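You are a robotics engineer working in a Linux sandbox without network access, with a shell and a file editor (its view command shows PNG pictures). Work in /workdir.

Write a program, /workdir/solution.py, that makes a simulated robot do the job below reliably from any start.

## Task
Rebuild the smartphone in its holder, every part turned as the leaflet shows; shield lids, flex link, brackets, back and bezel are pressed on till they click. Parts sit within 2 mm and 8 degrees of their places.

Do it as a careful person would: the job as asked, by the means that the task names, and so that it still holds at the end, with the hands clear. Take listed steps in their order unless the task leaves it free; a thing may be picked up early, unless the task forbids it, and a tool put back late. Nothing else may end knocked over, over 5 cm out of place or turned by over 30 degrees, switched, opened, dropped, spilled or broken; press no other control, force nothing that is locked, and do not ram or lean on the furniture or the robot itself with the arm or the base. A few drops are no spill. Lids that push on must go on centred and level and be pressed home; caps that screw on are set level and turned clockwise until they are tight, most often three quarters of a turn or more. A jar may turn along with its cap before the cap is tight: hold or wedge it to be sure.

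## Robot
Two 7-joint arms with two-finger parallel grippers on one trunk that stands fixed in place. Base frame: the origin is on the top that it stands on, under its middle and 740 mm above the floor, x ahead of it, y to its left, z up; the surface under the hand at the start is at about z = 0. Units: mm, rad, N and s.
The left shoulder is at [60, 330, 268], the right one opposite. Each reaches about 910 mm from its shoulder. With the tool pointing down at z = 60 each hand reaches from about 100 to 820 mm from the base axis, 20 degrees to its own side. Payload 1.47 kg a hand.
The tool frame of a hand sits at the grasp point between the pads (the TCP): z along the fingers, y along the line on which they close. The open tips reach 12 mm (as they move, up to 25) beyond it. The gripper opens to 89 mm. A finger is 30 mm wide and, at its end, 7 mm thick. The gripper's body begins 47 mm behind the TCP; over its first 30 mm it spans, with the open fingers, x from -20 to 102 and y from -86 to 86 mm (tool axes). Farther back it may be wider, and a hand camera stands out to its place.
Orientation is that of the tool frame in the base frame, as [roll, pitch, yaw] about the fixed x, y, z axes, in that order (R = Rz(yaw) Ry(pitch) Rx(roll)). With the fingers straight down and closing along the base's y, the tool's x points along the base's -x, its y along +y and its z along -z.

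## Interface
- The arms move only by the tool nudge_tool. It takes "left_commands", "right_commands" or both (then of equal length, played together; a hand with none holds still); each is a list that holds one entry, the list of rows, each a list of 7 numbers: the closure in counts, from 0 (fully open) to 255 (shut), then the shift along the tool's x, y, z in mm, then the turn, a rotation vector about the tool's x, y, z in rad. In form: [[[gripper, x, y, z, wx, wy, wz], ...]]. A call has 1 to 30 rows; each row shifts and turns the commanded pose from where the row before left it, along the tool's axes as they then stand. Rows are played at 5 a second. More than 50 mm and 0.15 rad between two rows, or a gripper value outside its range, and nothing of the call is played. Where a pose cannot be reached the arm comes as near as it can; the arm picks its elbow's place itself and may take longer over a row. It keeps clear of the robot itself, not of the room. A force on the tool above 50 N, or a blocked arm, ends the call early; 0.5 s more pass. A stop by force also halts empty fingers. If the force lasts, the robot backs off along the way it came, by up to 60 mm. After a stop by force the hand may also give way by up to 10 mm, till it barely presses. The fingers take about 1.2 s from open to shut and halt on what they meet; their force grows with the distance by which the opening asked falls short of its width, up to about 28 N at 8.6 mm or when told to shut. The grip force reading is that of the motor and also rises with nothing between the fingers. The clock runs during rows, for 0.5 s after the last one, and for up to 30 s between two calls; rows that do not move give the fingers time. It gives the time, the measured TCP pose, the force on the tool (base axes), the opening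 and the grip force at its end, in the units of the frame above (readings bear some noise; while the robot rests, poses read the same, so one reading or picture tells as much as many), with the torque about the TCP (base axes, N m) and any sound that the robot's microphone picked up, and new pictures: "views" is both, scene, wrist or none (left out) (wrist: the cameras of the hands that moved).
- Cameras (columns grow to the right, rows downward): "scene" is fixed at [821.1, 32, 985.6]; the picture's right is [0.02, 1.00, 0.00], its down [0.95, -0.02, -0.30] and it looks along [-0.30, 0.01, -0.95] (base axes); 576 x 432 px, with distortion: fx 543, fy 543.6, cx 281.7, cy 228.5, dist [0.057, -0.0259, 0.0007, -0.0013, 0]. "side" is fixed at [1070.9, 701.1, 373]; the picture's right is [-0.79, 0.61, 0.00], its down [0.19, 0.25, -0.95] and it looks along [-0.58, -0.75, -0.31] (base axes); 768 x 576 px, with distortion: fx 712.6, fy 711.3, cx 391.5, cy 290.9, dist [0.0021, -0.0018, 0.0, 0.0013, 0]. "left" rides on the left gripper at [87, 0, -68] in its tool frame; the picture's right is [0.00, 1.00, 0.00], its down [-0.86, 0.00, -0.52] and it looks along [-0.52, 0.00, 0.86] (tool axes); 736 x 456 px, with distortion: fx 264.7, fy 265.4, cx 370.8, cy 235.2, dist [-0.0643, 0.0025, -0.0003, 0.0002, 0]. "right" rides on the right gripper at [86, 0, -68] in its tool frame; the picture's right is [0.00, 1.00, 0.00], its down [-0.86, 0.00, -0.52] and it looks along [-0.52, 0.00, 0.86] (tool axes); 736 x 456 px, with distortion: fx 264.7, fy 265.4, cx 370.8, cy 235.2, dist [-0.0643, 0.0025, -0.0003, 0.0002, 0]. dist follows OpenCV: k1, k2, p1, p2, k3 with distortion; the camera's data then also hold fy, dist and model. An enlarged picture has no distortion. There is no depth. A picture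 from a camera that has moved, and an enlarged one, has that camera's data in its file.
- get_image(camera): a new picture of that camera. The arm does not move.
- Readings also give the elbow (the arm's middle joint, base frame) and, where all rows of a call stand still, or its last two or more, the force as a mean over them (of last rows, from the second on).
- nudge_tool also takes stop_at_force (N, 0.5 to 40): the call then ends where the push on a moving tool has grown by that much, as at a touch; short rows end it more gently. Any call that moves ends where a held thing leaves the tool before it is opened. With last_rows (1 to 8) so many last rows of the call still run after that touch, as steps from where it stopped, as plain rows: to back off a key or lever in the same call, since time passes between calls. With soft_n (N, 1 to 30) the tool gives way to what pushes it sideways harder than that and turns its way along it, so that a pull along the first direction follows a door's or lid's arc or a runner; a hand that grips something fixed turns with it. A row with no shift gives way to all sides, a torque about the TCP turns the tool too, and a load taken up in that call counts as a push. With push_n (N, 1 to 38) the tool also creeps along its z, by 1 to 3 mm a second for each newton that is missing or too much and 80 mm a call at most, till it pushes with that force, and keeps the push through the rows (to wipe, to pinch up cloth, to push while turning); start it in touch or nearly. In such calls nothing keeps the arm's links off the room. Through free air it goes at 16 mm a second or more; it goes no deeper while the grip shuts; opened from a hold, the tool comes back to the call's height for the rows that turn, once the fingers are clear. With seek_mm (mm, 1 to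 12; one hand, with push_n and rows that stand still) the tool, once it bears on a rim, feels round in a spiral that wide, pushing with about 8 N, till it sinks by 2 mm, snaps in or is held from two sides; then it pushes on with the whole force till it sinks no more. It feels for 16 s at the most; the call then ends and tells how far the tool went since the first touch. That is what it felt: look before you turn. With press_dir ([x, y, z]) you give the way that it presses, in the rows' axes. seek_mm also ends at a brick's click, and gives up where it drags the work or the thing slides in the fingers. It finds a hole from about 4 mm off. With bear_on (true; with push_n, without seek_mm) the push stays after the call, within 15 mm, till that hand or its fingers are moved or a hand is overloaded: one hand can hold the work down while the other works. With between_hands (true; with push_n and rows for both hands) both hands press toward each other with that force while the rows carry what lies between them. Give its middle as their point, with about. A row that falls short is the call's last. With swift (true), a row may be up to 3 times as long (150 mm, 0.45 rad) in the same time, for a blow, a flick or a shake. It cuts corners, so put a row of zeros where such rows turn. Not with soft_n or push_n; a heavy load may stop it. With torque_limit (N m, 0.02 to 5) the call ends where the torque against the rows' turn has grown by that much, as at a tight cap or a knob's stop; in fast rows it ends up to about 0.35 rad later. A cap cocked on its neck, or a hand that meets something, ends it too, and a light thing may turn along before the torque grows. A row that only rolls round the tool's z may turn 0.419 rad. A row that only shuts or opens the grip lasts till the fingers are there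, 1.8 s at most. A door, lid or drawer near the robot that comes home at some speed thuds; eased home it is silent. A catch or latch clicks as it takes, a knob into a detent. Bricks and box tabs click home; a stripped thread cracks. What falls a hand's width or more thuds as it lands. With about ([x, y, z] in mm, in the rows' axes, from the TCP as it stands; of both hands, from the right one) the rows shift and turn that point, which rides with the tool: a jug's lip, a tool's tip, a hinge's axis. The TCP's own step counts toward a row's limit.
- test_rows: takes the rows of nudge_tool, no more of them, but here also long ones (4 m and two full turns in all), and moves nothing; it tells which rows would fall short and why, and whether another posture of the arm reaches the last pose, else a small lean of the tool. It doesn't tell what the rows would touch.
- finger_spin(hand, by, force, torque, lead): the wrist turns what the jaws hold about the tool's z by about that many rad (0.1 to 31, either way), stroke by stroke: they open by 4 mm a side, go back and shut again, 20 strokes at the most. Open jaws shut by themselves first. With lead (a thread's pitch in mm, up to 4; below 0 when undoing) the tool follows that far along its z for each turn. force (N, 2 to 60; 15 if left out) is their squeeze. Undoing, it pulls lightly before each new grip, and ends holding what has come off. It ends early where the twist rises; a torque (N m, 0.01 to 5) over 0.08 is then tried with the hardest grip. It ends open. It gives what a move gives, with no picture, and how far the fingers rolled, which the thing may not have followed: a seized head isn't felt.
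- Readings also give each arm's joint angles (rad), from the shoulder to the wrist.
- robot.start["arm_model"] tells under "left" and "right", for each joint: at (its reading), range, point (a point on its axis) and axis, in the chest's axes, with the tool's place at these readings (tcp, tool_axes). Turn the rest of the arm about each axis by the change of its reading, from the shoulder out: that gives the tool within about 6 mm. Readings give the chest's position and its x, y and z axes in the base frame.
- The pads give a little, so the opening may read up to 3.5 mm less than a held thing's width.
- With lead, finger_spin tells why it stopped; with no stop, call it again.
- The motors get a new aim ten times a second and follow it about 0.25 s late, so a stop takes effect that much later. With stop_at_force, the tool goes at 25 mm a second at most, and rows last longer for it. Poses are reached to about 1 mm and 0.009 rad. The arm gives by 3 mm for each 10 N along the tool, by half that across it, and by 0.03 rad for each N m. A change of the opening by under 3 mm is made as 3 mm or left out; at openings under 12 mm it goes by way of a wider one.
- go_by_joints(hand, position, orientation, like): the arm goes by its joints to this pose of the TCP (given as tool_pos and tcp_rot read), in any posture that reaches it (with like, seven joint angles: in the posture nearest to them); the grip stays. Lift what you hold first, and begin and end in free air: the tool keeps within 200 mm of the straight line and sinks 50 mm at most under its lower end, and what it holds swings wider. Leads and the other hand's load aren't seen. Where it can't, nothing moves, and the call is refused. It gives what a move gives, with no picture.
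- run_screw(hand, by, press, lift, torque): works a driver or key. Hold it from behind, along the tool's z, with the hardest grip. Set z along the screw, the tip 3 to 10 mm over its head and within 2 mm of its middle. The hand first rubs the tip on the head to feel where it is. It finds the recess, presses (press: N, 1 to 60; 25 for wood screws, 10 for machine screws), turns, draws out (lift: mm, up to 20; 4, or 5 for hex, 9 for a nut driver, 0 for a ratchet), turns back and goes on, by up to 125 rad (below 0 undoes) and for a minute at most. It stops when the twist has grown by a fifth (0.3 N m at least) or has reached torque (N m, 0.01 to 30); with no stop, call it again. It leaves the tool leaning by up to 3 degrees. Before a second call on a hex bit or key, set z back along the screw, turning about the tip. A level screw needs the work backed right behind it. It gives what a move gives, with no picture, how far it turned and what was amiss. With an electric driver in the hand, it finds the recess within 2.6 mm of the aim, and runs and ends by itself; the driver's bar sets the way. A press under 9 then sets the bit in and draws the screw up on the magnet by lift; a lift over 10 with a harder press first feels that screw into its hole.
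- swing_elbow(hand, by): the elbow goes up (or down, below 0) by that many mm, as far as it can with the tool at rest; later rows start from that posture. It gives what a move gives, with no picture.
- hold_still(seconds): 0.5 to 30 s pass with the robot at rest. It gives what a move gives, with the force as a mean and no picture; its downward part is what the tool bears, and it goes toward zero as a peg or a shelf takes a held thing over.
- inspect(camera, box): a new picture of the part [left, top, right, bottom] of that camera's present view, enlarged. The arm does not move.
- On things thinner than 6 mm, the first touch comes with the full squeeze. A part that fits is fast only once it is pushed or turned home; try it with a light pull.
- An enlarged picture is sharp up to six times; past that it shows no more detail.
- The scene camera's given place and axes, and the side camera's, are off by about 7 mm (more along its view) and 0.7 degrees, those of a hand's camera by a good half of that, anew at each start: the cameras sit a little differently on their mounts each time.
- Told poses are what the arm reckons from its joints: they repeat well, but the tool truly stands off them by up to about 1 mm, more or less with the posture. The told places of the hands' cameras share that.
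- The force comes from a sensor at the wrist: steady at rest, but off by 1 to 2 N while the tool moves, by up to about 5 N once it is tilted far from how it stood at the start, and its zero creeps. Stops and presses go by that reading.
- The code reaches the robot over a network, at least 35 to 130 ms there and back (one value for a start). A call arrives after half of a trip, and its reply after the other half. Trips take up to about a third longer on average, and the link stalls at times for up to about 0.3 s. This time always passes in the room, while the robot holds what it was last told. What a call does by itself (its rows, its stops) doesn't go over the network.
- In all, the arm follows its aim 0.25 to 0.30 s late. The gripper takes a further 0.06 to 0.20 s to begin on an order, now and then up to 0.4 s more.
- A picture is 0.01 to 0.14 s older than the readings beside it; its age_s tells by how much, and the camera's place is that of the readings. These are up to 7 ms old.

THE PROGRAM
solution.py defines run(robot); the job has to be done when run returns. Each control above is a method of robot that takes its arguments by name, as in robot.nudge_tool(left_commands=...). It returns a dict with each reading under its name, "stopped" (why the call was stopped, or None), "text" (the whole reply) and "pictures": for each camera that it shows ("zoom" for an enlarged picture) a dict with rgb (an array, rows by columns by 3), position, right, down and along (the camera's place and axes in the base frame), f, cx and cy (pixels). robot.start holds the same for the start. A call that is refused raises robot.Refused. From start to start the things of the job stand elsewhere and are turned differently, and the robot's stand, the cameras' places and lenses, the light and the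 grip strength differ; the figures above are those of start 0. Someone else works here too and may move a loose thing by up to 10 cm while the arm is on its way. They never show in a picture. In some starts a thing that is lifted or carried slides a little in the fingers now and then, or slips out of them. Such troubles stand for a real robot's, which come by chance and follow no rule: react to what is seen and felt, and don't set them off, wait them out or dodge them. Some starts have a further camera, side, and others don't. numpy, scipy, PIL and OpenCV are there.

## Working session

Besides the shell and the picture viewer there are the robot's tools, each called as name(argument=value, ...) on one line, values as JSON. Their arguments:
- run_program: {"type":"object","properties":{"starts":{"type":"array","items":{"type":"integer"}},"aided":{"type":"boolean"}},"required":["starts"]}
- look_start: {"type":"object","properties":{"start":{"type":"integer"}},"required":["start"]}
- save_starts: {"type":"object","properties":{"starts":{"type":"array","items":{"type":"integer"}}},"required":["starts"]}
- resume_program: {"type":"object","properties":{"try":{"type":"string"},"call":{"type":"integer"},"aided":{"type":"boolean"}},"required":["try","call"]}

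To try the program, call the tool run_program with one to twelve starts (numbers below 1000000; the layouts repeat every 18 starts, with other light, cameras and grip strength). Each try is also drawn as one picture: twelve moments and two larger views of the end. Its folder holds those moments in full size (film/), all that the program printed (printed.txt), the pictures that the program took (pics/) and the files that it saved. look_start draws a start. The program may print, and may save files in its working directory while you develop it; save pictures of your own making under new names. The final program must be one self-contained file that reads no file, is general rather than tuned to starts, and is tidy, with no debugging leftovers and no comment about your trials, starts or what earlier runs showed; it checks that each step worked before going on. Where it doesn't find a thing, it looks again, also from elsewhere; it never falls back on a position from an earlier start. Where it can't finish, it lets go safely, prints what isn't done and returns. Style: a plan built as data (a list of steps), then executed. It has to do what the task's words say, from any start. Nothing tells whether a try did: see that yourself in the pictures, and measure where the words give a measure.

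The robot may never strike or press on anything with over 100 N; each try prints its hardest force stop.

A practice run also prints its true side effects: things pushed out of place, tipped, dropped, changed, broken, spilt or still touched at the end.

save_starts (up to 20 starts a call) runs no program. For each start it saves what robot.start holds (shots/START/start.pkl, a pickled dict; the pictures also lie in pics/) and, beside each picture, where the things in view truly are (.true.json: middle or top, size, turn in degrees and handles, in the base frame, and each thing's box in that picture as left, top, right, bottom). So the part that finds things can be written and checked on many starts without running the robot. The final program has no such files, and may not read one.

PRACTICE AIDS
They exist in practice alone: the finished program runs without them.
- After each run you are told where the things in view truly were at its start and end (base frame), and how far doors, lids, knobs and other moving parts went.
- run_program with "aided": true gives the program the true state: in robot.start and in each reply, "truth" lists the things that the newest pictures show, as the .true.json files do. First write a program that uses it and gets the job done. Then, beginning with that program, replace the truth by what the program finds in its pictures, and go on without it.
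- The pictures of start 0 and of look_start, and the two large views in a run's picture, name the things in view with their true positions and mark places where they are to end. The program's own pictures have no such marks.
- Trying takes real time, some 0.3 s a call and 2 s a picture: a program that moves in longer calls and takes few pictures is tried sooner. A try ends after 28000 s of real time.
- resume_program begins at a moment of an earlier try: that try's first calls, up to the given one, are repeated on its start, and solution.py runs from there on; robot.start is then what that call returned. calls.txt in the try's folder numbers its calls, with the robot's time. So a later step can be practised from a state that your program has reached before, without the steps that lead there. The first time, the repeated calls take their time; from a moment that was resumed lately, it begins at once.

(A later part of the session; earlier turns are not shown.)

```bash
cd /workdir && cat src/a_geom.py src/b_model.py src/c_parts.py
```

```text
"""Rebuild the smartphone in its holder, step by step as the leaflet shows."""
import copy
import itertools
from contextlib import suppress
from dataclasses import dataclass
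from functools import cached_property, partial

import cv2
import numpy as np
from scipy.spatial.transform import Rotation


class Setback(Exception):
    """A step did not work and may be tried anew."""


# ---------------------------------------------------------------- geometry

X, Y, Z = np.eye(3)


def unit(v):
    return v / np.maximum(np.linalg.norm(v, axis=-1, keepdims=True), 1e-12)


def turn(rotvec):
    return cv2.Rodrigues(np.asarray(rotvec, float))[0]


def rotvec_of(R):
    return Rotation.from_matrix(R).as_rotvec()


def wrap(angle, period=2 * np.pi):
    return (angle + period / 2) % period - period / 2


def apart(a, b):
    """The distance between two places as seen from above."""
    return np.hypot(a[0] - b[0], a[1] - b[1])


class Pose:
    """A rigid placement: axes R and origin p."""

    def __init__(self, p=(0, 0, 0), R=np.eye(3)):
        self.p, self.R = np.array(p, float), np.array(R, float)

    def __matmul__(self, other):
        return Pose(self.p + self.R @ other.p, self.R @ other.R)

    def __call__(self, points):
        return np.asarray(points, float) @ self.R.T + self.p

    @property
    def inv(self):
        return Pose(-self.R.T @ self.p, self.R.T)

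    @property
    def yaw(self):
        return np.arctan2(self.R[1, 0], self.R[0, 0])

    @property
    def tilt(self):
        return np.arccos(np.clip(self.R[2, 2], -1, 1))

    def moved(self, shift, rotvec=(0, 0, 0)):
        """Shifted and turned about its own origin, both in the outer axes."""
        return Pose(self.p + shift, turn(rotvec) @ self.R)


def flat(x, y, z, yaw=0.0):
    return Pose((x, y, z), turn(yaw * Z))


@dataclass
class Block:
    """An oriented box that hides things or stands in the way."""
    pose: Pose
    half: np.ndarray

    def corners(self):
        return self.pose(np.array(list(itertools.product((-1, 1), repeat=3))) * self.half)

    def distance(self, points):
        return np.linalg.norm(np.maximum(np.abs(self.pose.inv(points)) - self.half, 0), axis=-1)

    def crossed(self, points, eye, margin=0.0):
        """Which of the lines from the points to the eye pass through the box."""
        local = self.pose.inv
        a = local(points)
        d = local(eye) - a
        d[np.abs(d) < 1e-9] = 1e-9
        t = np.stack([(s * (self.half + margin) - a) / d for s in (-1, 1)])
        enter, leave = t.min(0).max(1), t.max(0).min(1)
        return (enter < leave) & (leave > 0) & (enter < 1)

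    def headroom(self, points, margin):
        """How far the points can sink before one that is within margin of the box's outline meets its top."""
        local = flat(*self.pose.p, self.pose.yaw).inv
        half = np.abs(local.R @ self.pose.R) @ self.half
        q = local(points)
        return np.min(q[np.all(np.abs(q[:, :2]) < half[:2] + margin, axis=1), 2], initial=np.inf) - half[2]


def headroom(points, blocks, margin):
    middle = points.mean(0)
    radius = np.linalg.norm(points - middle, axis=1).max() + 2 * margin
    return min((b.headroom(points, margin) for b in blocks
                if np.hypot(*(b.pose.p - middle)[:2]) < radius + np.linalg.norm(b.half)), default=np.inf)


def block(pose, lo, hi):
    lo, hi = np.array(lo, float), np.array(hi, float)
    return Block(pose @ Pose((lo + hi) / 2), np.abs(hi - lo) / 2)


class View:
    """An undistorted picture from a hand's camera, with the boxes that stand before it."""

    def __init__(self, picture, tool, camera, zoom, blocks):
        self.tool, self.told_f, self.blocks = tool, picture["f"], blocks
        self.centre = np.array([picture["cx"], picture["cy"]]) - 0.5
        self.rgb = cv2.GaussianBlur(np.asarray(picture["rgb"], np.float32), (0, 0), 0.7)
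        self.size = np.array(self.rgb.shape[1::-1])
        self.correct(camera, zoom)

    @cached_property
    def field(self):
        return cv2.GaussianBlur(edge_field(np.sqrt(self.rgb + 10), 0.02), (0, 0), 2)

    def correct(self, camera, zoom):
        self.pose, self.f = self.tool @ camera, self.told_f * zoom

    def relative_to(self, pose):
        """The same view in the axes of a pose."""
        view = copy.copy(self)
        view.pose, view.blocks = pose.inv @ self.pose, [Block(pose.inv @ b.pose, b.half) for b in self.blocks]
        return view

    def project(self, points):
        q = (points - self.pose.p) @ self.pose.R
        return self.centre + self.f * q[..., :2] / np.maximum(q[..., 2:], 1.0)

    def pixels_per_mm(self, point):
        return self.f / max((point - self.pose.p) @ self.pose.R[:, 2], 1.0)

    def inside(self, pixels, border=4):
        return np.all((pixels > border) & (pixels < self.size - 1 - border), axis=-1)

    def sees(self, points, blocks=(), margin=0.4):
        seen = self.inside(self.project(points))
        for b in (*self.blocks, *blocks):
            seen &= ~b.crossed(points, self.pose.p, margin)
        return seen

    def hidden(self, pixels):
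        """Which pixels show the boxes that stand before the camera."""
        mask = np.zeros(self.size[::-1], np.uint8)
        for b in self.blocks:
            outline = cv2.convexHull(np.clip(self.project(b.corners()), -9999, 9999).astype(np.int32))
            cv2.fillConvexPoly(mask, outline, 1)
        cells = np.clip(pixels, 0, self.size - 1).astype(int)
        return cv2.dilate(mask, np.ones((9, 9)))[cells[..., 1], cells[..., 0]] > 0

    def sample(self, pixels):
        shape = pixels.shape[:-1]
        grid = pixels.reshape(shape[0], -1, 2).astype(np.float32)
        out = cv2.remap(self.rgb, grid, None, cv2.INTER_LINEAR, borderMode=cv2.BORDER_REPLICATE)
        return out.reshape(*shape, 3)


# ---------------------------------------------------------------- shapes and their edges

@dataclass
class Box:
    """A solid piece of a thing; bevel is the radius of its edges, corner that of its outline."""
    x: float
    y: float
    w: float
    h: float
    z0: float
    z1: float
    colour: str = None
    bevel: float = 0.0
    corner: float = 0.0
    outline: bool = True

    def placed(self, pose):
        return block(pose, (self.x - self.w / 2, self.y - self.h / 2, self.z0),
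                     (self.x + self.w / 2, self.y + self.h / 2, self.z1))


@dataclass
class Mark:
    """A patch on top of a thing: a rectangle, or a disc of diameter w where h is None; a disc may stand proud."""
    x: float
    y: float
    w: float
    h: float
    z: float
    colour: str = None
    sides: str = "+x-x+y-y"
    proud: float = 0.0

    def holds(self, points, margin):
        d = np.abs(points[:, :2] - (self.x, self.y))
        if self.h is None:
            return np.hypot(*d.T) < self.w / 2 + margin
        return np.all(d < np.array([self.w, self.h]) / 2 + margin, axis=1)


def spread(length, step):
    count = max(2, int(round(length / step)))
    return ((np.arange(count) + 0.5) / count - 0.5) * length


class Shape:
    """The edges and colours by which a thing is recognised. Its origin is the middle of its underside."""

    def __init__(self, *pieces, step=None, trust=0.4):
        """trust is how much its outline counts against the edges of its marks."""
        self.boxes = [p for p in pieces if isinstance(p, Box)]
        self.marks = [p for p in pieces if isinstance(p, Mark)]
        lo = np.min([(b.x - b.w / 2, b.y - b.h / 2, b.z0) for b in self.boxes], axis=0)
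        hi = np.max([(b.x + b.w / 2, b.y + b.h / 2, b.z1) for b in self.boxes], axis=0)
        self.size, self.middle = hi - lo, (hi + lo) / 2
        self.radius = np.hypot(*self.size[:2]) / 2
        step = step or float(np.clip(self.radius / 14, 0.7, 2.0))
        rows = []
        for index, piece in enumerate(pieces):
            edges = self._box_edges if isinstance(piece, Box) else self._mark_edges
            rows += [np.hstack([*row, index]) for row in edges(piece, step)]
        rows = np.array(rows)
        self.point, self.along, self.face_a, self.face_b = (rows[:, i:i + 3] for i in (0, 3, 6, 9))
        self.bevel, self.is_mark, self.piece = rows[:, 12], rows[:, 13] > 0, rows[:, 14].astype(int)
        self.pieces, self.trust = pieces, trust
        self.opaque = [(pieces.index(box), own) for box, own in zip(self.boxes, self.blocks(Pose()))
                       if len(self.boxes) > 1 and (box.outline or box.colour)]
        rows = np.array([np.hstack([*row, index]) for index, piece in enumerate(pieces) if piece.colour
                         for row in self._surface(piece, 1.5 * step)]).reshape(-1, 7)
        for index, mark in enumerate(pieces):
            if isinstance(mark, Mark):
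                rows = rows[~(mark.holds(rows, 0.4) & (rows[:, 5] > 0) & (rows[:, 6] < index))]
        self.dot, self.facing, self.owner = rows[:, :3], rows[:, 3:6], rows[:, 6].astype(int)

    @staticmethod
    def _surface(piece, step):
        if isinstance(piece, Mark):
            dots = np.array([(piece.x + x, piece.y + y, piece.z) for x in spread(piece.w - 0.8, step)
                             for y in spread((piece.h or piece.w) - 0.8, step)])
            return [(dot, Z) for dot in dots[piece.holds(dots, -0.4)]]
        middle = np.array([piece.x, piece.y, (piece.z0 + piece.z1) / 2])
        size = np.array([piece.w, piece.h, piece.z1 - piece.z0])
        return [(middle + sign * size * out / 2 + a * np.roll(out, 1) + b * np.roll(out, 2), sign * out)
                for out in np.eye(3) for sign in (-1, 1)
                for a in spread(0.85 * size @ np.roll(out, 1), step) for b in spread(0.85 * size @ np.roll(out, 2), step)]

    @staticmethod
    def _box_edges(box, step):
        if not box.outline:
            return
        middle = np.array([box.x, box.y, (box.z0 + box.z1) / 2])
        half = np.array([box.w, box.h, box.z1 - box.z0]) / 2
        corner = max(box.corner, box.bevel)
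        for k, (i, j) in enumerate(((1, 2), (0, 2), (0, 1))):
            radius, end = (corner, box.bevel) if k == 2 else (box.bevel, corner)
            length = 2 * (half[k] - end) - 0.6
            if length < 1.0:
                continue
            for si, sj in itertools.product((-1, 1), repeat=2):
                a, b, along = si * np.eye(3)[i], sj * np.eye(3)[j], np.eye(3)[k]
                base = middle + a * (half[i] - radius) + b * (half[j] - radius)
                for t in spread(length, step):
                    yield base + t * along, along, a, b, radius, 0

    @staticmethod
    def _mark_edges(mark, step):
        middle = np.array([mark.x, mark.y, mark.z])
        if mark.h is None:
            for angle in spread(2 * np.pi, min(2 * step / mark.w, 1.0)):
                out = np.array([np.cos(angle), np.sin(angle), 0])
                yield middle + out * mark.w / 2, np.cross(Z, out), Z, out, 0, not mark.proud
                if mark.proud:
                    yield middle + out * mark.w / 2 - mark.proud * Z, np.cross(Z, out), -Z, out, 0, 0
            return
        for name, out, depth, length in (("+x", X, mark.w, mark.h), ("-x", -X, mark.w, mark.h),
                                         ("+y", Y, mark.h, mark.w), ("-y", -Y, mark.h, mark.w)):
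            if name in mark.sides:
                for t in spread(length - min(1.0, length / 3), step):
                    yield middle + out * depth / 2 + t * np.cross(Z, out), np.cross(Z, out), Z, out, 0, 1

    def bounds(self, pose):
        return Block(pose @ Pose(self.middle), self.size / 2)

    def blocks(self, pose):
        return [box.placed(pose) for box in self.boxes]

    def contour(self, eye):
        """Index, place and outward direction of the edge points that show from an eye in the shape's axes."""
        sight = unit(eye - self.point)
        a, b = np.sum(sight * self.face_a, 1), np.sum(sight * self.face_b, 1)
        shown = np.where(self.is_mark, a > 0.2, a * b < 0)
        out = unit(np.cross(self.along, sight))
        out *= np.sign(np.sum(out * (self.face_b + self.face_a * ~self.is_mark[:, None]), 1))[:, None]
        points = self.point + out * self.bevel[:, None]
        index = np.flatnonzero(shown & self._clear(points + 0.3 * (sight + out), self.piece, eye))
        return index, points[index], out[index]

    def _clear(self, points, owners, eye):
        clear = np.ones(len(points), bool)
        for index, own in self.opaque:
            clear &= ~own.crossed(points, eye, -0.1) | (owners == index)
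        return clear

    def colours(self, view, pose, blocks=()):
        """For each coloured piece that shows: the name of its colour, and the colours that the view has there."""
        eye = pose.inv(view.pose.p)
        shown = (np.sum(unit(eye - self.dot) * self.facing, 1) > 0.3) & self._clear(self.dot, self.owner, eye)
        shown &= view.sees(pose(self.dot), blocks)
        return [(self.pieces[index].colour, view.sample(view.project(pose(self.dot[shown & (self.owner == index)]))))
                for index in np.unique(self.owner[shown])]


@dataclass
class Edges:
    """Edge points of a shape and where a view shows them."""
    view: View
    trust: np.ndarray
    points: np.ndarray
    normals: np.ndarray
    found: np.ndarray
    weight: np.ndarray

    def misses(self, pose):
        return np.sum((self.view.project(pose(self.points)) - self.found) * self.normals, 1)

    def hits(self, pose):
        return self.weight * (np.abs(self.misses(pose)) < 0.8 + 0.12 * self.view.pixels_per_mm(pose.p))


def find_edges(view, shape, pose, reach, blocks=()):
    """Look across every visible edge of the shape, up to reach pixels away, for the step in colour."""
    index, points, out = shape.contour(pose.inv(view.pose.p))
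    seen = view.sees(pose(points), blocks)
    index, points, out = index[seen], points[seen], out[seen]
    pixels = view.project(pose(points))
    if not len(index):
        return Edges(view, np.zeros(0), points, pixels, pixels, np.zeros(0))
    along = unit(view.project(pose(points + 0.1 * shape.along[index])) - pixels)
    normals = along[:, ::-1] * (1, -1)
    normals *= np.sign(np.sum((view.project(pose(points + out)) - pixels) * normals, 1))[:, None]
    t = np.arange(-np.ceil(reach) - 1.5, np.ceil(reach) + 1.6, 0.5)
    line = pixels[:, None] + normals[:, None] * t[:, None]
    profile = sum(view.sample(line + k * along[:, None]) for k in (-2, -1, 0, 1, 2)) / 5
    slope = np.linalg.norm(profile[:, 3:] - profile[:, :-3], axis=2)
    t = (t[3:] + t[:-3]) / 2
    left, peak, right = slope[:, :-2], slope[:, 1:-1], slope[:, 2:]
    merit = np.where((peak >= left) & (peak >= right), np.sqrt(peak) * np.exp(-0.5 * (t[1:-1] / reach) ** 2), 0)
    row, k = np.arange(len(index)), merit.argmax(1)
    left, peak, right = left[row, k], peak[row, k], right[row, k]
    shift = t[1:-1][k] + 0.5 * np.clip(0.5 * (left - right) / np.minimum(left - 2 * peak + right, -1e-6), -1, 1)
    weight = np.clip((peak - 3) / 9, 0, 1) * (merit[row, k] > 0)
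    trust = np.where(shape.is_mark[index], 1, shape.trust)
    return Edges(view, trust, points, normals, pixels + normals * shift[:, None], weight)


def solve(misses, x, weight, prior, scale, rounds=2):
    """Robust least squares: misses(x) in pixels, with prior(x) in standard deviations."""
    for _ in range(rounds):
        def both(y):
            return np.concatenate([misses(y), prior(y)])
        r = both(x)
        J = np.column_stack([(both(x + 1e-5 * e) - r) / 1e-5 for e in np.eye(len(x))])
        step, w = np.zeros(len(x)), np.ones(len(r))
        for _ in range(5):
            w[:len(weight)] = weight / (1 + ((r + J @ step)[:len(weight)] / scale) ** 2) / scale ** 2 / 4
            step = -np.linalg.solve(J.T @ (J * w[:, None]) + 1e-9 * np.eye(len(x)), J.T @ (w * r))
        x = x + step
    return x


def fit(views, shape, pose, slack=(3, 3, 3, 0.1, 0.1, 0.2), reaches=(6, 3, 2, 1.5), blocks=(), riders=()):
    """The pose at which the shape's edges match the views, and the share of them that do.

    slack tells how far (mm, rad, outer axes) the answer may stray from the given pose;
    riders are further shapes, each with its place on the first.
    """
    members = [(shape, Pose()), *riders]
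    middle = Pose(shape.middle)

    def placed(x):
        return (pose @ middle).moved(x[:3], x[3:]) @ middle.inv

    def misses(x):
        whole = placed(x)
        return np.concatenate([e.misses(whole @ place) for e, place in edges])

    x = np.zeros(6)
    for reach in reaches:
        solids = [member.blocks(placed(x) @ place) for member, place in members]
        edges = [(find_edges(view, member, placed(x) @ place, reach,
                             [*blocks, *(b for other in solids if other is not own for b in other)]), place)
                 for view in views for (member, place), own in zip(members, solids)]
        weight = np.concatenate([e.weight * e.trust for e, _ in edges])
        if len(weight) < 8:
            return pose, 0.0
        x = solve(misses, x, weight, lambda y: y / slack, reach / 3, rounds=1)
    return placed(x), float(np.concatenate([e.hits(placed(x) @ place) for e, place in edges]).mean())


def marks_shown(views, shape, pose, blocks=()):
    """The share of the shape's marks that the views have in their places."""
    edges = [find_edges(view, shape, pose, 1.5, blocks) for view in views]
    hits = np.concatenate([e.hits(pose)[e.trust == 1] for e in edges])
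    return hits.mean() if len(hits) > 5 else 1.0


NEUTRAL = np.array([-0.06, 0.02])
HUES = {"black": (0, 0), "silver": (0, 0), "white": (0, 0), "gold": (0.17, -0.72), "copper": (0.43, -0.62),
        "red": (0.9, 0), "purple": (0.2, 0.42), "blue": (-0.28, 0.4), "teal": (-0.8, 0), "green": (-0.4, -0.16)}


def likeness(name, rgb):
    """How well (0 to 1) colours suit their name; glare may wash a colour out."""
    hue, light = np.array(HUES[name]), rgb.max(1)
    tint = np.log((rgb[:, ::2] + 8) / (rgb[:, 1:2] + 8)) - NEUTRAL
    strength = np.clip(tint @ hue / (hue @ hue + 1e-9), np.interp(light, (190, 245), (0.5, 0)), 1.8)
    suits = np.exp(-0.5 * np.sum((tint - strength[:, None] * hue) ** 2, 1) / (0.16 + 0.1 * strength * np.linalg.norm(hue)) ** 2)
    if name == "black":
        return suits * np.interp(light, (120, 190), (1, 0))
    return suits * (1 if hue.any() else np.interp(light, (50, 100), (0, 1)))


def colour_score(views, shape, pose, blocks=()):
    """How well the views show the shape's colours in their places; small pieces count for more than their size."""
    pieces = [likeness(*piece) for view in views for piece in shape.colours(view, pose, blocks)]
    weights = np.sqrt([len(piece) for piece in pieces])
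    return float(weights @ [piece.mean() for piece in pieces] / weights.sum()) if pieces else 0.0


# ---------------------------------------------------------------- the phone, as the leaflet shows it
# Places are in the frame's axes: x to the right, y to the top end, z up from the frame's face.

POCKET_DEPTH, PLAY, BOARD_TOP, GUIDE_HEIGHT = 2.2, 0.25, 3.4, 2.1
FRAME_HEIGHT, STAND_HEIGHT = 26.0, 9.0
SIGNS = (-1, 1)


@dataclass(eq=False)
class Part:
    """A part and how it goes in."""
    name: str
    shape: Shape
    seat: tuple
    turns: int = 2                  # ways round that look alike
    clicks: bool = False
    tippy: bool = False             # a finger that meets it may flip it out of its seat
    tall: bool = False              # it can be taken again from the rim of its seat
    depth: float = 3.5              # how far the finger tips reach down its sides
    rim: float = POCKET_DEPTH       # height of the walls that guide it
    sides: tuple = (0, 1, 2, 3)     # quarter turns of the hand in which it may be taken
    spots: tuple = ((0, 0),)        # where it is pressed
    bodies: list = None             # what the fingers may take
    base: "Part" = None             # the loose part that bears its guides
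    top: float = None               # height at which it is pressed
    foot: tuple = None              # what goes between the walls

    def __post_init__(self):
        self.bodies = self.bodies or self.shape.boxes[:1]
        self.foot = self.foot or (self.bodies[0].w, self.bodies[0].h)
        self.top = self.top or self.shape.size[2]

    def seats(self):
        return [flat(*self.seat, 2 * np.pi * k / self.turns) for k in range(self.turns)]

    @property
    def large(self):
        return self.shape.radius > 20

    @cached_property
    def solid(self):
        """Points on those of its edges that the fingers may squeeze."""
        shape = self.shape
        points = (shape.point + shape.bevel[:, None] * (shape.face_a + shape.face_b))[~shape.is_mark]
        gaps = np.min([body.placed(Pose()).distance(points) for body in self.bodies], axis=0)
        return points[gaps < (3 if len(self.bodies) == 1 else 0.01)]

    def corners(self):
        return np.array([(i * self.foot[0] / 2, j * self.foot[1] / 2, 0) for i in SIGNS for j in SIGNS])

    def misfit(self, pose, goal):
        """The largest sideways error of a corner of its foot."""
        return np.abs(goal.inv(pose(self.corners())) - self.corners())[:, :2].max()

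    def offset(self, pose):
        """How far a corner of its foot is from its place, given its pose in the frame's axes; height counts less."""
        errors = (seat.inv(pose(self.corners())) - self.corners() for seat in self.seats())
        return min(np.abs(error * (1, 1, 0.65)).max() for error in errors)


def guide(x, y, w, h, z, height=GUIDE_HEIGHT, colour=None):
    return Box(x, y, w, h, z, z + height, colour, outline=False)


def corner_guides(x, y, w, h, z, height=GUIDE_HEIGHT, colour=None):
    return [piece for i in SIGNS for j in SIGNS for piece in (
        guide(x + i * (w / 2 + 1), y + j * (h / 2 - 0.6), 1.4, 4.4, z, height, colour),
        guide(x + i * (w / 2 - 0.6), y + j * (h / 2 + 1), 4.4, 1.4, z, height, colour))]


def socket(y):
    return [Mark(0, y, 10.05, 2.6, BOARD_TOP + 0.1, "gold"),
            *(guide(i * 6.5, y, 1.4, 7, BOARD_TOP, colour="black") for i in SIGNS)]


def module(name, x, y, w, h, height, colour, *marks):
    shape = Shape(Box(0, 0, w, h, 0, height, colour, bevel=0.85), *marks)
    return Part(name, shape, (x, y, -POCKET_DEPTH), turns=4 if w == h else 2, tippy=True, tall=True)


def lens(diameter):
    return [Box(0, 0, 0.8 * diameter, 0.8 * diameter, 5.2, 6.75, outline=False),
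            Mark(0, 0, diameter, None, 6.75, "black", proud=1.55), Mark(0, 0, 0.48 * diameter, None, 6.8, "blue")]


def board(name, x, y, w, h, rim, colour, *pieces):
    shape = Shape(Box(0, 0, w + 2 * rim, h + 2 * rim, POCKET_DEPTH, BOARD_TOP, colour, bevel=0.3, corner=1.3),
                  Box(0, 0, w, h, 0, POCKET_DEPTH, outline=False), *pieces)
    return Part(name, shape, (x, y, -POCKET_DEPTH), turns=1, depth=3.0, sides=(1, 3), foot=(w, h))


def lid(name, x, w, h, colour):
    shape = Shape(Box(0, 0, w, h, 0, 3, colour, bevel=0.6),
                  *(Mark(i * (w / 2 - 3), j * (h / 2 - 3), 1.2, None, 3.05) for i in SIGNS for j in SIGNS))
    return Part(name, shape, (x, 39, BOARD_TOP - POCKET_DEPTH), clicks=True, depth=3.1, base=MAIN_BOARD)


def bracket(name, y, h, colour):
    shape = Shape(Box(0, 0, 59.4, h, 4.4, 5.4, colour, bevel=0.2),
                  *(Box(i * 28.7, 0, 2, h, 0, 4.4, colour, bevel=0.2) for i in SIGNS))
    return Part(name, shape, (0, y, 0), clicks=True, tall=True, sides=(1, 3), bodies=[Box(0, 0, 59.4, h, 0, 5.4)])


EARPIECE = module("earpiece", 20.5, 59, 12, 9, 5, "white", Mark(0, 0, 8.05, 5.05, 5.1, "black"))
FRONT_CAMERA = module("front camera", 8, 59, 8, 10, 6, "black", Mark(0, 0, 5.05, 6.05, 6.1, "copper"))
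WIDE_CAMERA = module("wide camera", -4.5, 59, 12, 12, 5.2, "gold", *lens(8.5))
MAIN_CAMERA = module("main camera", -20, 59, 14, 14, 5.2, "silver", *lens(10.6))
CHARGING_BOARD = board("charging board", 0, -57, 20, 14, 1, "blue", *socket(4),
                       Box(0, -5.5, 8.9, 6.9, BOARD_TOP, 6, "silver", bevel=0.9))
JACK = module("headphone jack", 19, -57, 9, 16, 5.7, "blue", Mark(0, 0, 3.05, 12.05, 5.8, "gold"))
RINGER = module("ringer", -20, -57, 13, 16, 5.7, "black", Mark(0, 0, 9.05, 11.05, 5.8, "silver"))
VIBRATOR = module("vibration unit", 23, -35, 10, 13, 5, "silver", Mark(0, 0, 10, 3.05, 5.1, "red", "+y-y"))
ANTENNA = module("antenna", 23, -14.5, 8, 20, 5, "purple", Mark(0, 0, 2.05, 16.05, 5.1, "gold"))
FINGERPRINT = module("fingerprint sensor", 23, 6, 11, 11, 5.4, "gold", Mark(0, 0, 8, None, 5.5, "black"))
MAIN_BOARD = board("main board", 0, 34, 50, 26, 2, "green", *socket(-10.5),
                   Mark(-13, 5, 14.05, 9.05, BOARD_TOP + 0.1, "black"),
                   Mark(14, 5, 9.05, 7.05, BOARD_TOP + 0.1, "black"),
                   *corner_guides(-13, 5, 20, 13, BOARD_TOP, colour="gold"),
                   *corner_guides(14, 5, 15, 11, BOARD_TOP, colour="gold"))
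BATTERY = Part("battery", Shape(Box(0, 0, 42, 60, 0, 5, "black", bevel=0.8), Mark(0, 26.5, 42, 7, 5.1, "gold", "-y")),
               (-6, -15, -1.8), turns=1, rim=1.8)
PLUGS = [Box(0, i * 38.25, 11, 7, 0, 3, "black", bevel=0.4) for i in SIGNS]
FLEX = Part("flex link", Shape(*PLUGS, *(Mark(0, plug.y, 9.05, 5.05, 3.1, "silver") for plug in PLUGS),
                               Box(0, 0, 9, 69.5, 2.6, 2.9, "copper")),
            (0, -14.75, BOARD_TOP - POCKET_DEPTH), clicks=True, depth=3.3, sides=(1, 3),
            spots=((0, 0), (0, 38.25), (0, -38.25)), bodies=PLUGS, foot=(11, 83.5))
SMALL_LID = lid("small shield lid", 14, 15, 11, "copper")
LARGE_LID = lid("large shield lid", -13, 20, 13, "silver")
BLACK_BRACKET = bracket("black bracket", -54, 13.7, "black")
SILVER_BRACKET = bracket("silver bracket", 23.8, 8.6, "silver")
BACK = Part("back", Shape(Box(0, 0, 64, 140, 0, 6.7, "teal", bevel=0.5, corner=2.5),
                          Mark(-20, 59, 11, None, 6.75, "black"), Mark(-4.5, 59, 8.9, None, 6.75, "black"),
                          Mark(23, 6, 9, None, 6.75), *corner_guides(-12.25, 59, 33, 17, 6.7, 1.4), trust=0.1),
            (0, 0, 0), turns=1, clicks=True, tall=True, depth=5, top=6.7)
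BEZEL = Part("bezel", Shape(Box(0, 0, 33, 17, 0, 2.6, "black", bevel=0.5, corner=3),
                            *(Mark(i * 7.75, 0, d, None, z) for i in SIGNS for d, z in ((11.1, 2.6), (7.8, 3.0)))),
             (-12.25, 59, 6.7), clicks=True, depth=3.1, rim=1.4)

LEAFLET = [
    (EARPIECE, FRONT_CAMERA, WIDE_CAMERA, MAIN_CAMERA),
    (CHARGING_BOARD, JACK, RINGER),
    (VIBRATOR, ANTENNA, FINGERPRINT),
    (MAIN_BOARD,),
    (BATTERY,),
    (SMALL_LID, LARGE_LID, FLEX),
    (BLACK_BRACKET, SILVER_BRACKET),
    (BACK,),
    (BEZEL,),
]
PARTS = [part for panel in LEAFLET for part in panel]

FRAME = Shape(
    Box(0, 0, 64, 140, -6, 0, outline=False),
    Box(0, 0, 110, 190, -26, -14, bevel=0.85, corner=6),
    *(Box(0, i * 76, 39, 12, -14, -1, outline=False) for i in SIGNS),
    Box(0, -91, 16, 18, -14, 2, outline=False),
    *(guide(i * 30, y, 1.4, 4, 0) for i in SIGNS for y in (48, -43)),
    *(guide(i * 12, j * 68, 3.2, 1.4, 0) for i in SIGNS for j in SIGNS),
    *(Mark(*p.seat[:2], p.foot[0] + 2 * PLAY, p.foot[1] + 2 * PLAY, 0) for p in PARTS if not p.clicks),
    step=1.5)
HOLDER = Shape(*FRAME.pieces, Mark(0, 0, 68, 144, 0), step=2)

SHEET = Shape(Box(0, 0, 420, 297, 0, 0.1, outline=False), Mark(0, 0, 420, 297, 0), step=8)
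SHEET_LEAN = Pose(10 * Z, turn(np.pi / 2 * Z) @ turn(1.035 * X)) @ Pose((0, 148.5, 0))
```

```bash
cd /workdir && cat src/e_sight.py src/h_stock.py
```

```text
# ---------------------------------------------------------------- finding things in pictures

def edge_field(image, floor):
    """The direction of the edges at each pixel, as the doubled angle's cosine and sine; faint ones count for less."""
    gx, gy = (cv2.Sobel(image, cv2.CV_32F, *d, scale=1 / 8) for d in ((1, 0), (0, 1)))
    tensor = cv2.GaussianBlur(np.dstack([np.sum(gy * gy - gx * gx, 2), -np.sum(2 * gx * gy, 2)]), (0, 0), 0.6)
    return tensor / (np.linalg.norm(tensor, axis=2, keepdims=True) + floor)


def doubled(direction):
    angle = 2 * np.arctan2(direction[..., 1], direction[..., 0])
    return np.stack([np.cos(angle), np.sin(angle)], -1)


class Plan:
    """A piece of a view, redrawn as seen from above on the level of its middle."""

    def __init__(self, view, middle, half, pitch):
        self.view, self.middle, self.pitch = view, np.array(middle, float), pitch
        self.count = (np.broadcast_to(half, 2) / pitch).astype(int)
        x, y = np.meshgrid(*((np.arange(-2 * n, 2 * n + 2) - 0.5) * pitch / 2 for n in self.count))
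        pixels = view.project(self.middle + np.dstack([x, y, 0 * x]))
        image = cv2.resize(np.sqrt(view.sample(pixels) + 10), None, fx=0.5, fy=0.5, interpolation=cv2.INTER_AREA)
        self.image = cv2.GaussianBlur(image, (0, 0), 0.6)
        self.seen = view.inside(pixels[::2, ::2]) & ~view.hidden(pixels[::2, ::2])
        self.field = edge_field(self.image, 0.06) * self.seen[..., None]

    def place(self, cell):
        return self.middle + np.array([*(cell - self.count) * self.pitch, 0])

    def match(self, shape, pose):
        """How well the edges of the shape, turned and raised as in pose, suit each place of the plan."""
        pose = pose.moved((self.middle - pose(shape.middle)) * (1, 1, 0))
        eye = self.view.pose.p
        index, points, _ = shape.contour(pose.inv(eye))
        ends = [pose(points + t * shape.along[index]) for t in (0, 0.1)]
        a, b = (eye + (e - eye) * (self.middle[2] - eye[2]) / (e[:, 2:] - eye[2]) for e in ends)
        cells = np.round((a - self.middle)[:, :2] / self.pitch).astype(int)
        half = np.abs(cells).max(0)
        kernel = np.zeros((2 * half[1] + 1, 2 * half[0] + 1, 2), np.float32)
        np.add.at(kernel, tuple((cells + half).T[::-1]), doubled(b - a) / len(a))
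        padded = cv2.copyMakeBorder(self.field, half[1], half[1], half[0], half[0], cv2.BORDER_CONSTANT)
        return cv2.matchTemplate(padded, kernel, cv2.TM_CCORR), pose

    def search(self, shape, poses, keep=2):
        """The best matches among the poses, each shifted anywhere in the plan, as (score, pose)."""
        found = []
        for pose in poses:
            scores, pose = self.match(shape, pose)
            for _ in range(keep):
                _, score, _, cell = cv2.minMaxLoc(scores)
                found.append((score, pose.moved(self.place(cell) - self.middle)))
                cv2.circle(scores, cell, 5, -1, -1)
        return sorted(found, key=lambda item: -item[0])

    def shows(self, colour):
        return np.sum(likeness(colour, self.image[self.seen] ** 2 - 10) > 0.5) > 10

    def spots(self):
        """Places where edges of several directions lie close together, as round a small thing."""
        field = edge_field(self.image, 0.4) * self.seen[..., None]
        mass = cv2.GaussianBlur(np.linalg.norm(field, axis=2), (0, 0), 6.5)
        mass -= np.linalg.norm(cv2.GaussianBlur(field, (0, 0), 6.5), axis=2)
        peaks = (mass > 0.1) & (mass == cv2.dilate(mass, np.ones((9, 9))))
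        return [self.place(cell[::-1]) for cell in np.argwhere(peaks)]

    def bare(self, step):
        """Places on the bare mat, each with its distance from the nearest edge of anything."""
        mat = likeness("white", self.image.reshape(-1, 3) ** 2 - 10).reshape(self.seen.shape) > 0.4
        plain = mat & self.seen & (np.linalg.norm(edge_field(self.image, 0.4), axis=2) < 0.15)
        room = cv2.distanceTransform(np.pad(plain, 1).astype(np.uint8), cv2.DIST_L2, 5)[1:-1, 1:-1] * self.pitch
        cells = step * np.argwhere(room[::step, ::step] > 18)
        return [(self.place(cell[::-1]), room[tuple(cell)]) for cell in cells]

    def clutter(self, own):
        """A map (0 or 1) of the things with sharp edges, other than the block own; shadows are too soft to count."""
        eye, corners = self.view.pose.p, own.corners()
        shadow = eye + (corners - eye) * (self.middle[2] - eye[2]) / (corners[:, 2:] - eye[2])
        outline = cv2.convexHull(np.round((shadow - self.middle)[:, :2] / self.pitch + self.count).astype(np.int32))
        fine, coarse = (cv2.GaussianBlur(self.image.mean(2), (0, 0), mm / self.pitch) for mm in (0.4, 1))
        edges = ((np.abs(fine - coarse) > 0.16) & self.seen).astype(np.uint8)
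        cv2.fillConvexPoly(edges, outline, 0)
        cv2.polylines(edges, [outline], True, 0, int(6 / self.pitch))
        edges = cv2.morphologyEx(edges, cv2.MORPH_OPEN, np.ones((2, 2)))
        return cv2.morphologyEx(edges, cv2.MORPH_CLOSE, np.ones((int(7 / self.pitch) + 1,) * 2))

    def sample(self, chart, points):
        cells = np.round((points - self.middle)[:, :2] / self.pitch + self.count).astype(int)
        return chart[tuple(np.clip(cells, 0, 2 * self.count).T[::-1])]


@dataclass(eq=False)
class Sighting:
    """Where a part seems to lie, and how well (0 to 1) the pictures bear that out."""
    part: Part
    pose: Pose
    score: float

    @property
    def middle(self):
        return self.pose(self.part.shape.middle)

    def covers(self, place, margin=2.0):
        bounds = self.part.shape.bounds(self.pose)
        return np.all(np.abs(bounds.pose.inv((*place[:2], self.middle[2]))) < np.maximum(bounds.half + margin, 1))

    def rivals(self, other):
        return apart(self.middle, other.middle) < 7 or self.covers(other.middle) or other.covers(self.middle)


def sort_out(sightings):
    """The best sighting of each part, with no two of them in one place."""
    chosen = {}
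    for sighting in sorted(sightings, key=lambda s: -s.score):
        if sighting.part not in chosen and not any(map(sighting.rivals, chosen.values())):
            chosen[sighting.part] = sighting
    return chosen


def attitudes(part, step, leans):
    """The turns in which a part may lie, tipped by each of the leans."""
    axes = {1: (X, Y, -X, -Y), 2: (X, Y), 4: (X,)}[part.turns]
    for lean in leans:
        level = lean in (0, np.pi)
        for axis in axes[:1] if level else axes:
            for yaw in spread(2 * np.pi / (part.turns if level else 1), step):
                yield turn(yaw * Z) @ turn(lean * axis)


def best_depth(views, shape, pose):
    """Slide a pose along the first view's line of sight to where the other views see it too."""
    sight = views[0].pose.p - pose(shape.middle)
    poses = [pose.moved(sight * rise / sight[2]) for rise in np.arange(-14, 14.1, 0.7)]

    def support(view, q):
        index, points, _ = shape.contour(pose.inv(view.pose.p))
        a, b = (view.project(q(points + t * shape.along[index])) for t in (0, 0.1))
        field = cv2.remap(view.field, a[None].astype(np.float32), None, cv2.INTER_LINEAR)[0]
        return np.mean(np.sum(field * doubled(b - a), 1))

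    return max(poses, key=lambda q: sum(support(view, q) for view in views[1:]))


def recognise(views, part, middle, half, leans=(0,), blocks=(), tries=2):
    """The best sightings of a part whose middle lies within half of the given one."""
    shape = part.shape
    pitch = float(np.clip(shape.radius / 28, 0.4, 2))
    plan = Plan(views[0], middle + shape.size[2] / 2 * Z, np.add(half, shape.radius), pitch)
    if not all(plan.shows(piece.colour) for piece in shape.pieces[:1 if any(leans) else 3] if any(HUES.get(piece.colour, ()))):
        return []
    turns = attitudes(part, min(2.6 * pitch / shape.radius, 0.2), leans)
    matches = plan.search(shape, [Pose(middle - R @ shape.middle, R) for R in turns])
    matches = [(score * colour_score(views[:1], shape, pose), pose) for score, pose in matches[:15 * tries]]
    starts, found = [], []
    for score, pose in sorted(matches, key=lambda item: -item[0]):
        if score > 0.15 and len(starts) < tries and all(
                np.linalg.norm(pose.p - q.p) + shape.radius * np.linalg.norm(pose.R - q.R) > 8 * pitch for q in starts):
            starts.append(pose)
    for pose in starts:
        lean = 0.2 if any(leans) else 0.005
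        pose = best_depth(views, shape, pose) if views[1:] else pose
        pose, score = fit(views, shape, pose, (3, 3, 3, lean, lean, 0.2), blocks=blocks)
        shown = max(view.sees(pose(shape.point), blocks, 0).mean() for view in views)
        found.append(Sighting(part, pose, score * min(1, shown / 0.55) * colour_score(views, shape, pose, blocks) ** 0.7))
    return sorted(found, key=lambda sighting: -sighting.score)


def search_near(view, shape, pose, within, pitch=0.4):
    """The pose, shifted sideways by up to within to where the view shows the shape best."""
    level = pose(shape.middle) + shape.size[2] / 2 * Z
    return Plan(view, level, shape.radius + within, pitch).search(shape, [pose], 1)[0]


def find_sheet(view):
    """The leaflet, which leans back between the robot and the mat."""
    shifts = np.array([(x, y, 0) for x in range(220, 400, 6) for y in range(-360, 361, 6)])
    found = []
    for yaw in np.arange(-0.3, 0.31, 0.025):
        pose = flat(0, 0, 0, yaw) @ SHEET_LEAN
        a, b = (view.project(pose(SHEET.point + t * SHEET.along) + shifts[:, None]) for t in (0, 1))
        field = cv2.remap(view.field, a.astype(np.float32), None, cv2.INTER_LINEAR)
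        scores = np.sum(field * doubled(b - a), 2).mean(1)
        found.append((scores.max(), pose.moved(shifts[scores.argmax()])))
    return fit([view], SHEET, max(found, key=lambda item: item[0])[1], (10, 10, 3, 0.01, 0.01, 0.05))


def find_frame_near(view, guess, riders=()):
    """The frame's pose as one view has it, whose camera may be a centimetre off its told place."""
    found = [Plan(view, guess.p + dz * Z, 130, 1.0).search(HOLDER, [guess.moved(dz * Z)], 1)[0]
             for dz in range(-12, 13, 3)]
    tries = sorted(found, key=lambda item: -item[0])[:3]
    return max((fit([view], FRAME, pose, (5, 5, 5, 0.02, 0.02, 0.05), (8, 5, 3, 2, 1.5), riders=riders)
                for _, pose in tries), key=lambda item: item[1])


def solve_camera(arm, frame, edges):
    """Set where the hand's camera truly sits from views of the frame's edges; gives the frame's pose."""
    def misses(x):
        for e in edges:
            e.view.correct(arm.camera @ Pose(x[6:9], turn(x[9:12])), 1 + x[12])
        return np.concatenate([e.misses(frame.moved(x[:3] + own, x[3:6]))
                               for e, own in zip(edges, x[13:].reshape(-1, 3))])

    x = np.zeros(13 + 3 * len(edges))
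    for scale in (5, 2, 0.5, 0.3):
        x = solve(misses, x, np.concatenate([e.weight * e.trust for e in edges]),
                  lambda y: np.r_[y[6:9] / 10, y[12] / 0.003, y[13:] / 0.1], scale)
    arm.camera, arm.zoom = arm.camera @ Pose(x[6:9], turn(x[9:12])), 1 + x[12]
    return frame.moved(x[:3], x[3:6])


# ---------------------------------------------------------------- the loose parts

LIKELY, SURE, MARKED = 0.3, 0.5, 0.4
PATCH = 85


def odd_leans(part):
    """The angles, other than flat, at which a part may come to lie."""
    slight = (0.2, 0.55, np.pi - 0.2) if part.large else (0.3, 0.65)
    return (*slight, np.pi) if min(part.shape.size[:2]) > 25 else (*slight, np.pi / 2, np.pi)


class Stock:
    """Finds the loose parts: a survey from high above gives leads, and a close look settles each of them."""

    def __init__(self, bench):
        self.bench = bench
        self.leads, self.spots, self.bare = [], [], []
        self.stands, self.whereabouts, self.fixtures, self.doubted = {}, {}, [], []
        self.strict, self.elusive, self.wary = True, None, 0

    @property
    def wanted(self):
        return [part for part in PARTS if part not in self.bench.seated]

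    def blocks(self, without):
        return [b for part, lead in sort_out(self.leads).items() if part is not without and lead.score > SURE
                for b in part.shape.blocks(lead.pose)]

    def forget(self, part):
        self.leads = [lead for lead in self.leads if lead.part is not part]

    def expect_near(self, part, place):
        """The part has left the place where it lay and is now somewhere round this one."""
        self.forget(part)
        self.whereabouts[part] = place

    def expect(self, part, pose):
        self.expect_near(part, pose.p)
        self.leads.append(Sighting(part, pose, 0.9))

    def clear(self, sighting):
        """Forget what was seen where the sighting is."""
        self.leads = [lead for lead in self.leads if not lead.rivals(sighting)]
        self.spots = [(place, view) for place, view in self.spots if not sighting.covers(place)]

    def take(self, sighting):
        """The part has been picked up; its stand, if it had one, stays behind."""
        part, pose = sighting.part, sighting.pose
        self.clear(sighting)
        self.doubted, self.elusive = [], None
        self.fixtures = [place for place in self.fixtures if not sighting.covers(place)]
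        if abs(pose.p[2] - STAND_HEIGHT - self.bench.mat) < 2 and pose.tilt < 0.07 and not self.bench.on_holder(pose.p):
            self.stands.setdefault(part, pose)
        self.expect(part, pose)

    def doubt(self, sighting):
        """What speaks against a sighting: that it has led to nothing, or that an empty stand may look like that."""
        place, plain = sighting.middle, sighting.pose.tilt > 1 and sighting.part in self.whereabouts
        stand = plain and (any(apart(place, fixture) < 8 for fixture in self.fixtures)
                           or any(Sighting(part, pose, 1).covers(place) for part, pose in self.stands.items()))
        failures = sum(apart(place, other) < 6 for other in self.doubted)
        return 0.25 * stand + 0.05 * min(3, failures) if self.strict else 0.015 * failures

    def survey(self, y):
        """Note the large parts, the small things and the bare places in the strip of table across y."""
        bench = self.bench
        arm = bench.use(bench.arms[int(y < 0)])
        view = bench.overview(y, STRIP + 30)
        middle, half = np.array([(NEAR + FAR) / 2, y, bench.mat]), np.array([(FAR - NEAR) / 2, STRIP + 5])
        self.leads = [lead for lead in self.leads if abs(lead.middle[1] - y) > STRIP - 10]
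        self.spots, self.bare = ([item for item in items if abs(item[0][1] - y) > STRIP] for items in (self.spots, self.bare))
        for part in self.wanted:
            if part.large:
                self.leads += recognise([view], part, middle + (STAND_HEIGHT + part.shape.middle[2]) * Z, half - (20, 0))
        plan = Plan(view, middle + 4 * Z, half + 25, 1.0)
        self.bare += [(place, room) for place, room in plan.bare(12) if abs(place[1] - y) <= STRIP]
        large = [lead for lead in sort_out(self.leads).values() if lead.part.large and lead.score > 0.65]
        places = [place for place in plan.spots() if np.all(np.abs(place - middle)[:2] < half)
                  and not bench.on_holder(place) and not any(lead.covers(place, -1) for lead in large)
                  and (arm.leaflet.pose.inv(place)[2] > 0 or arm.leaflet.distance(place) > 100)]
        places.sort(key=lambda place: place[1])
        self.fixtures += [] if self.whereabouts else places
        keep('over', view, y=y, spots=np.array(places), bare=self.bare)  # DEV
        while places:
            group = places[:1]
            for place in sorted(places[1:], key=lambda other: apart(other, group[0])):
                if np.all(np.ptp([*group, place], axis=0)[:2] < (135, 70)):
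                    group.append(place)
            places = [place for place in places if not any(place is member for member in group)]
            zoom = arm.look(group, 22)
            keep('zoom', zoom, y=y, spots=np.array(group))  # DEV
            self.spots += [(place, zoom) for place in group]
            self.leads += [lead for place in group for part in self.wanted if not part.large
                           for lead in self.guess(part, place, zoom, (0,))]
        self.leads = [lead for lead in self.leads if lead.score > LIKELY]
        log('survey', y, len(self.spots), [(l.part.name[:9], l.middle[:2].round(), round(l.score, 2)) for l in sort_out(self.leads).values() if abs(l.middle[1] - y) < 115])  # DEV

    def guess(self, part, place, view, leans):
        """Leads for a part at a spot, on the mat or, if it is of the kind that comes on one, on a stand."""
        height = self.bench.mat + STAND_HEIGHT * (part.clicks or part.turns == 1) + part.shape.middle[2]
        return recognise([view], part, np.array([*place[:2], height]), max(12, part.shape.radius), leans)

    def comb(self, part, place, spin=0.0):
        """Search the patch round a place, on the mat and on the holder, for a part that lies any way up."""
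        bench = self.bench
        arm = bench.arm_for(place[1])
        arm.set_opening(FULL_WIDTH)
        place = np.array([*place[:2], bench.mat])
        arm.face(place, arm.outward(place) + spin + np.array([0, -0.8, 0.8, -1.6, 1.6]), 230 + part.shape.radius, 0.15)
        view = arm.look([place], PATCH + part.shape.radius)
        heights = (0, 12, FRAME_HEIGHT + 2) if bench.on_holder(place, PATCH) else (0,)
        leads = [lead for height in heights for leans in ((0,), odd_leans(part))
                 for lead in recognise([view], part, place + (height + part.shape.middle[2]) * Z, PATCH, leans, tries=4)
                 if lead.score > LIKELY and not bench.has_seated(lead)
                 and bench.on_holder(lead.middle, 10 if height else -10) == bool(height)]
        self.leads += [Sighting(part, lead.pose, lead.score - apart(lead.middle, place) / 1000) for lead in leads]
        keep('comb', view, part=part.name, place=place)  # DEV
        log('comb', place, [(l.middle.round(), round(np.degrees(l.pose.tilt)), round(l.score, 2), self.doubt(l)) for l in sorted(leads, key=lambda l: -l.score)[:5]])  # DEV

    def searches(self, part, last):
        """Ever wider searches for a part that was last seen at a place."""
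        lines = [line for stations in (STATIONS, OTHER_STATIONS) for line in sorted(stations, key=lambda y: abs(y - last[1]))]
        patches = [(x, y) for x in np.linspace(NEAR + 70, FAR - 70, 3) for y in np.arange(-560, 561, 160)]
        return [*(partial(self.comb, part, last, spin) for spin in (0, 1.5) if part in self.whereabouts),
                partial(self.survey, np.clip(last[1], -550, 550)), partial(self.comb, part, self.bench.frame.p),
                *(partial(self.survey, line) for line in lines[:6]),
                *(partial(self.comb, part, patch) for patch in sorted(patches, key=partial(apart, last))[:6]),
                *(partial(self.survey, line) for line in lines[6:]),
                *(partial(self.comb, part, patch, 1.5) for patch in sorted(patches, key=partial(apart, last)))]

    def seek(self, part, wary):
        """The part's sighting from near by and the views behind it, or None; wary counts the setbacks in a row."""
        lead = max((lead for lead in self.leads if lead.part is part), key=lambda lead: lead.score, default=None)
        trusted = lead and lead.score > 0.65
        last = lead.middle if trusted else self.whereabouts.get(part, lead.middle if lead else self.bench.frame.p)
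        self.wary, self.strict, tried = wary, part is not self.elusive, []
        found = self.follow(part, SURE, 1 if trusted else 3)
        if not (found or trusted or part in self.whereabouts):
            found = self.follow_odd(part, tried)
        searches = self.searches(part, last)
        for strict, search in [(True, search) for search in searches[:8 * self.strict]] + [(False, s) for s in searches]:
            if found:
                break
            self.strict, self.elusive = strict, None if strict else part
            with suppress(Setback):
                search()
            found = self.follow(part, SURE) or self.follow_odd(part, tried)
        return found

    def follow_odd(self, part, tried):
        """Try the spots that nothing else explains for the part lying askew."""
        known = [lead for lead in sort_out(self.leads).values() if lead.score > 0.65]
        for place, view in self.spots:
            old = part in self.whereabouts and any(apart(place, fixture) < 3 for fixture in self.fixtures)
            if not (old or any(place is other for other in tried) or any(lead.covers(place, -1) for lead in known)):
                tried.append(place)
                self.leads += self.guess(part, place, view, odd_leans(part))
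        return self.follow(part, LIKELY)

    def follow(self, part, least, count=3):
        """Look closely at the part's best leads."""
        def promise(lead):
            rival = max((other.score for other in self.leads if other.part is not part and other.rivals(lead)), default=0)
            return lead.score - self.doubt(lead) - max(0, rival - lead.score) * (1 if self.strict else 0.4)

        for _ in range(count):
            lead = max((lead for lead in self.leads if lead.part is part), key=promise, default=None)
            if not lead or promise(lead) < least:
                return None
            with suppress(Setback):
                found = self.close_up(lead)
                if found:
                    return found

    def weigh(self, sightings, views, blocks):
        """The best sighting of each part; one lies face up if its marks show, and none lies below the mat."""
        marked = [s for s in sightings if s.pose.tilt < 1 and s.part.shape.marks]
        blank = [s for s in marked if marks_shown(views, s.part.shape, s.pose, blocks) < MARKED]
        face_up = {s.part for s in marked if s not in blank and s.score > SURE}
        weighed = []
        for s in sightings:
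            sunk = self.bench.mat - 1.5 - s.pose(s.part.solid)[:, 2].min()
            if s not in blank and (s.pose.tilt < 2.4 or s.part not in face_up):
                weighed.append(Sighting(s.part, s.pose, s.score - 0.08 * (s.pose.tilt > 0.03) - 0.04 * max(0, sunk)))
        return sort_out(weighed)

    def close_up(self, lead):
        """Settle what lies at a lead; gives the sighting and the views if it is the lead's part."""
        bench, part, place = self.bench, lead.part, lead.middle
        rivals = {part} | {other.part for other in self.leads if other.rivals(lead) and other.score > 0.4}
        self.leads = [other for other in self.leads if other.part is not part or not other.rivals(lead)]
        arm = bench.arm_for(place[1])
        arm.set_opening(min(FULL_WIDTH, 30 + part.shape.radius))
        blocks = bench.built(bench.frame) if bench.on_holder(place, 30) else []
        yaws = arm.outward(place) + np.roll([0, 0.8, -0.8, 1.6, -1.6, 2.4, -2.4], -(self.wary % 5))
        views, found = [], {}
        for slant, leans in ((0, None), (0.55, None if self.wary else (0,)), (0.55, (0, *odd_leans(part)))):
            arm.face(place, yaws, 140 + 40 * slant + part.shape.radius, slant)
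            views.append(arm.look([place], part.shape.radius + 25))
            keep('close', views[-1], part=part.name, P=lead.pose)  # DEV
            if leans:
                found = self.weigh([sighting for each in rivals for lean in leans
                                    for sighting in recognise(views, each, place, 14, (lean,), blocks)
                                    if not bench.has_seated(sighting)], views, blocks)
                log('  close', part.name, place, [(s.part.name[:9], s.middle, round(np.degrees(s.pose.tilt)), round(s.score, 2), self.doubt(s)) for s in found.values()])  # DEV
                if part in found and found[part].score > 0.72:
                    break
            now = arm.outward(place) + wrap(heading(arm.aim) - arm.outward(place))
            yaws = now + (np.array([1.2, -1.2, 0.7, -0.7]) if slant else np.array([0, 0.8, -0.8, 1.6, -1.6]))
        found = {s.part: s for s in found.values() if s.score - self.doubt(s) > SURE - 0.07 * (not self.strict)}
        for sighting in found.values():
            self.clear(sighting)
        self.leads += [Sighting(s.part, s.pose, s.score + 0.3) for s in found.values()]
        return (found[part], views) if part in found else None

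    def bare_places(self, part, near, lane):
        """Places where the part can be set down with a lane of that length round it, the best first."""
        others = self.blocks(part) + FRAME.blocks(self.bench.frame)
        need = part.shape.radius + 28 + lane
        rated = [(max(0, need - min(room, *(b.distance(place) for b in others))) / 4 + apart(place, near) / 150, place)
                 for place, room in self.bare]
        return sorted(rated, key=lambda item: item[0])
```

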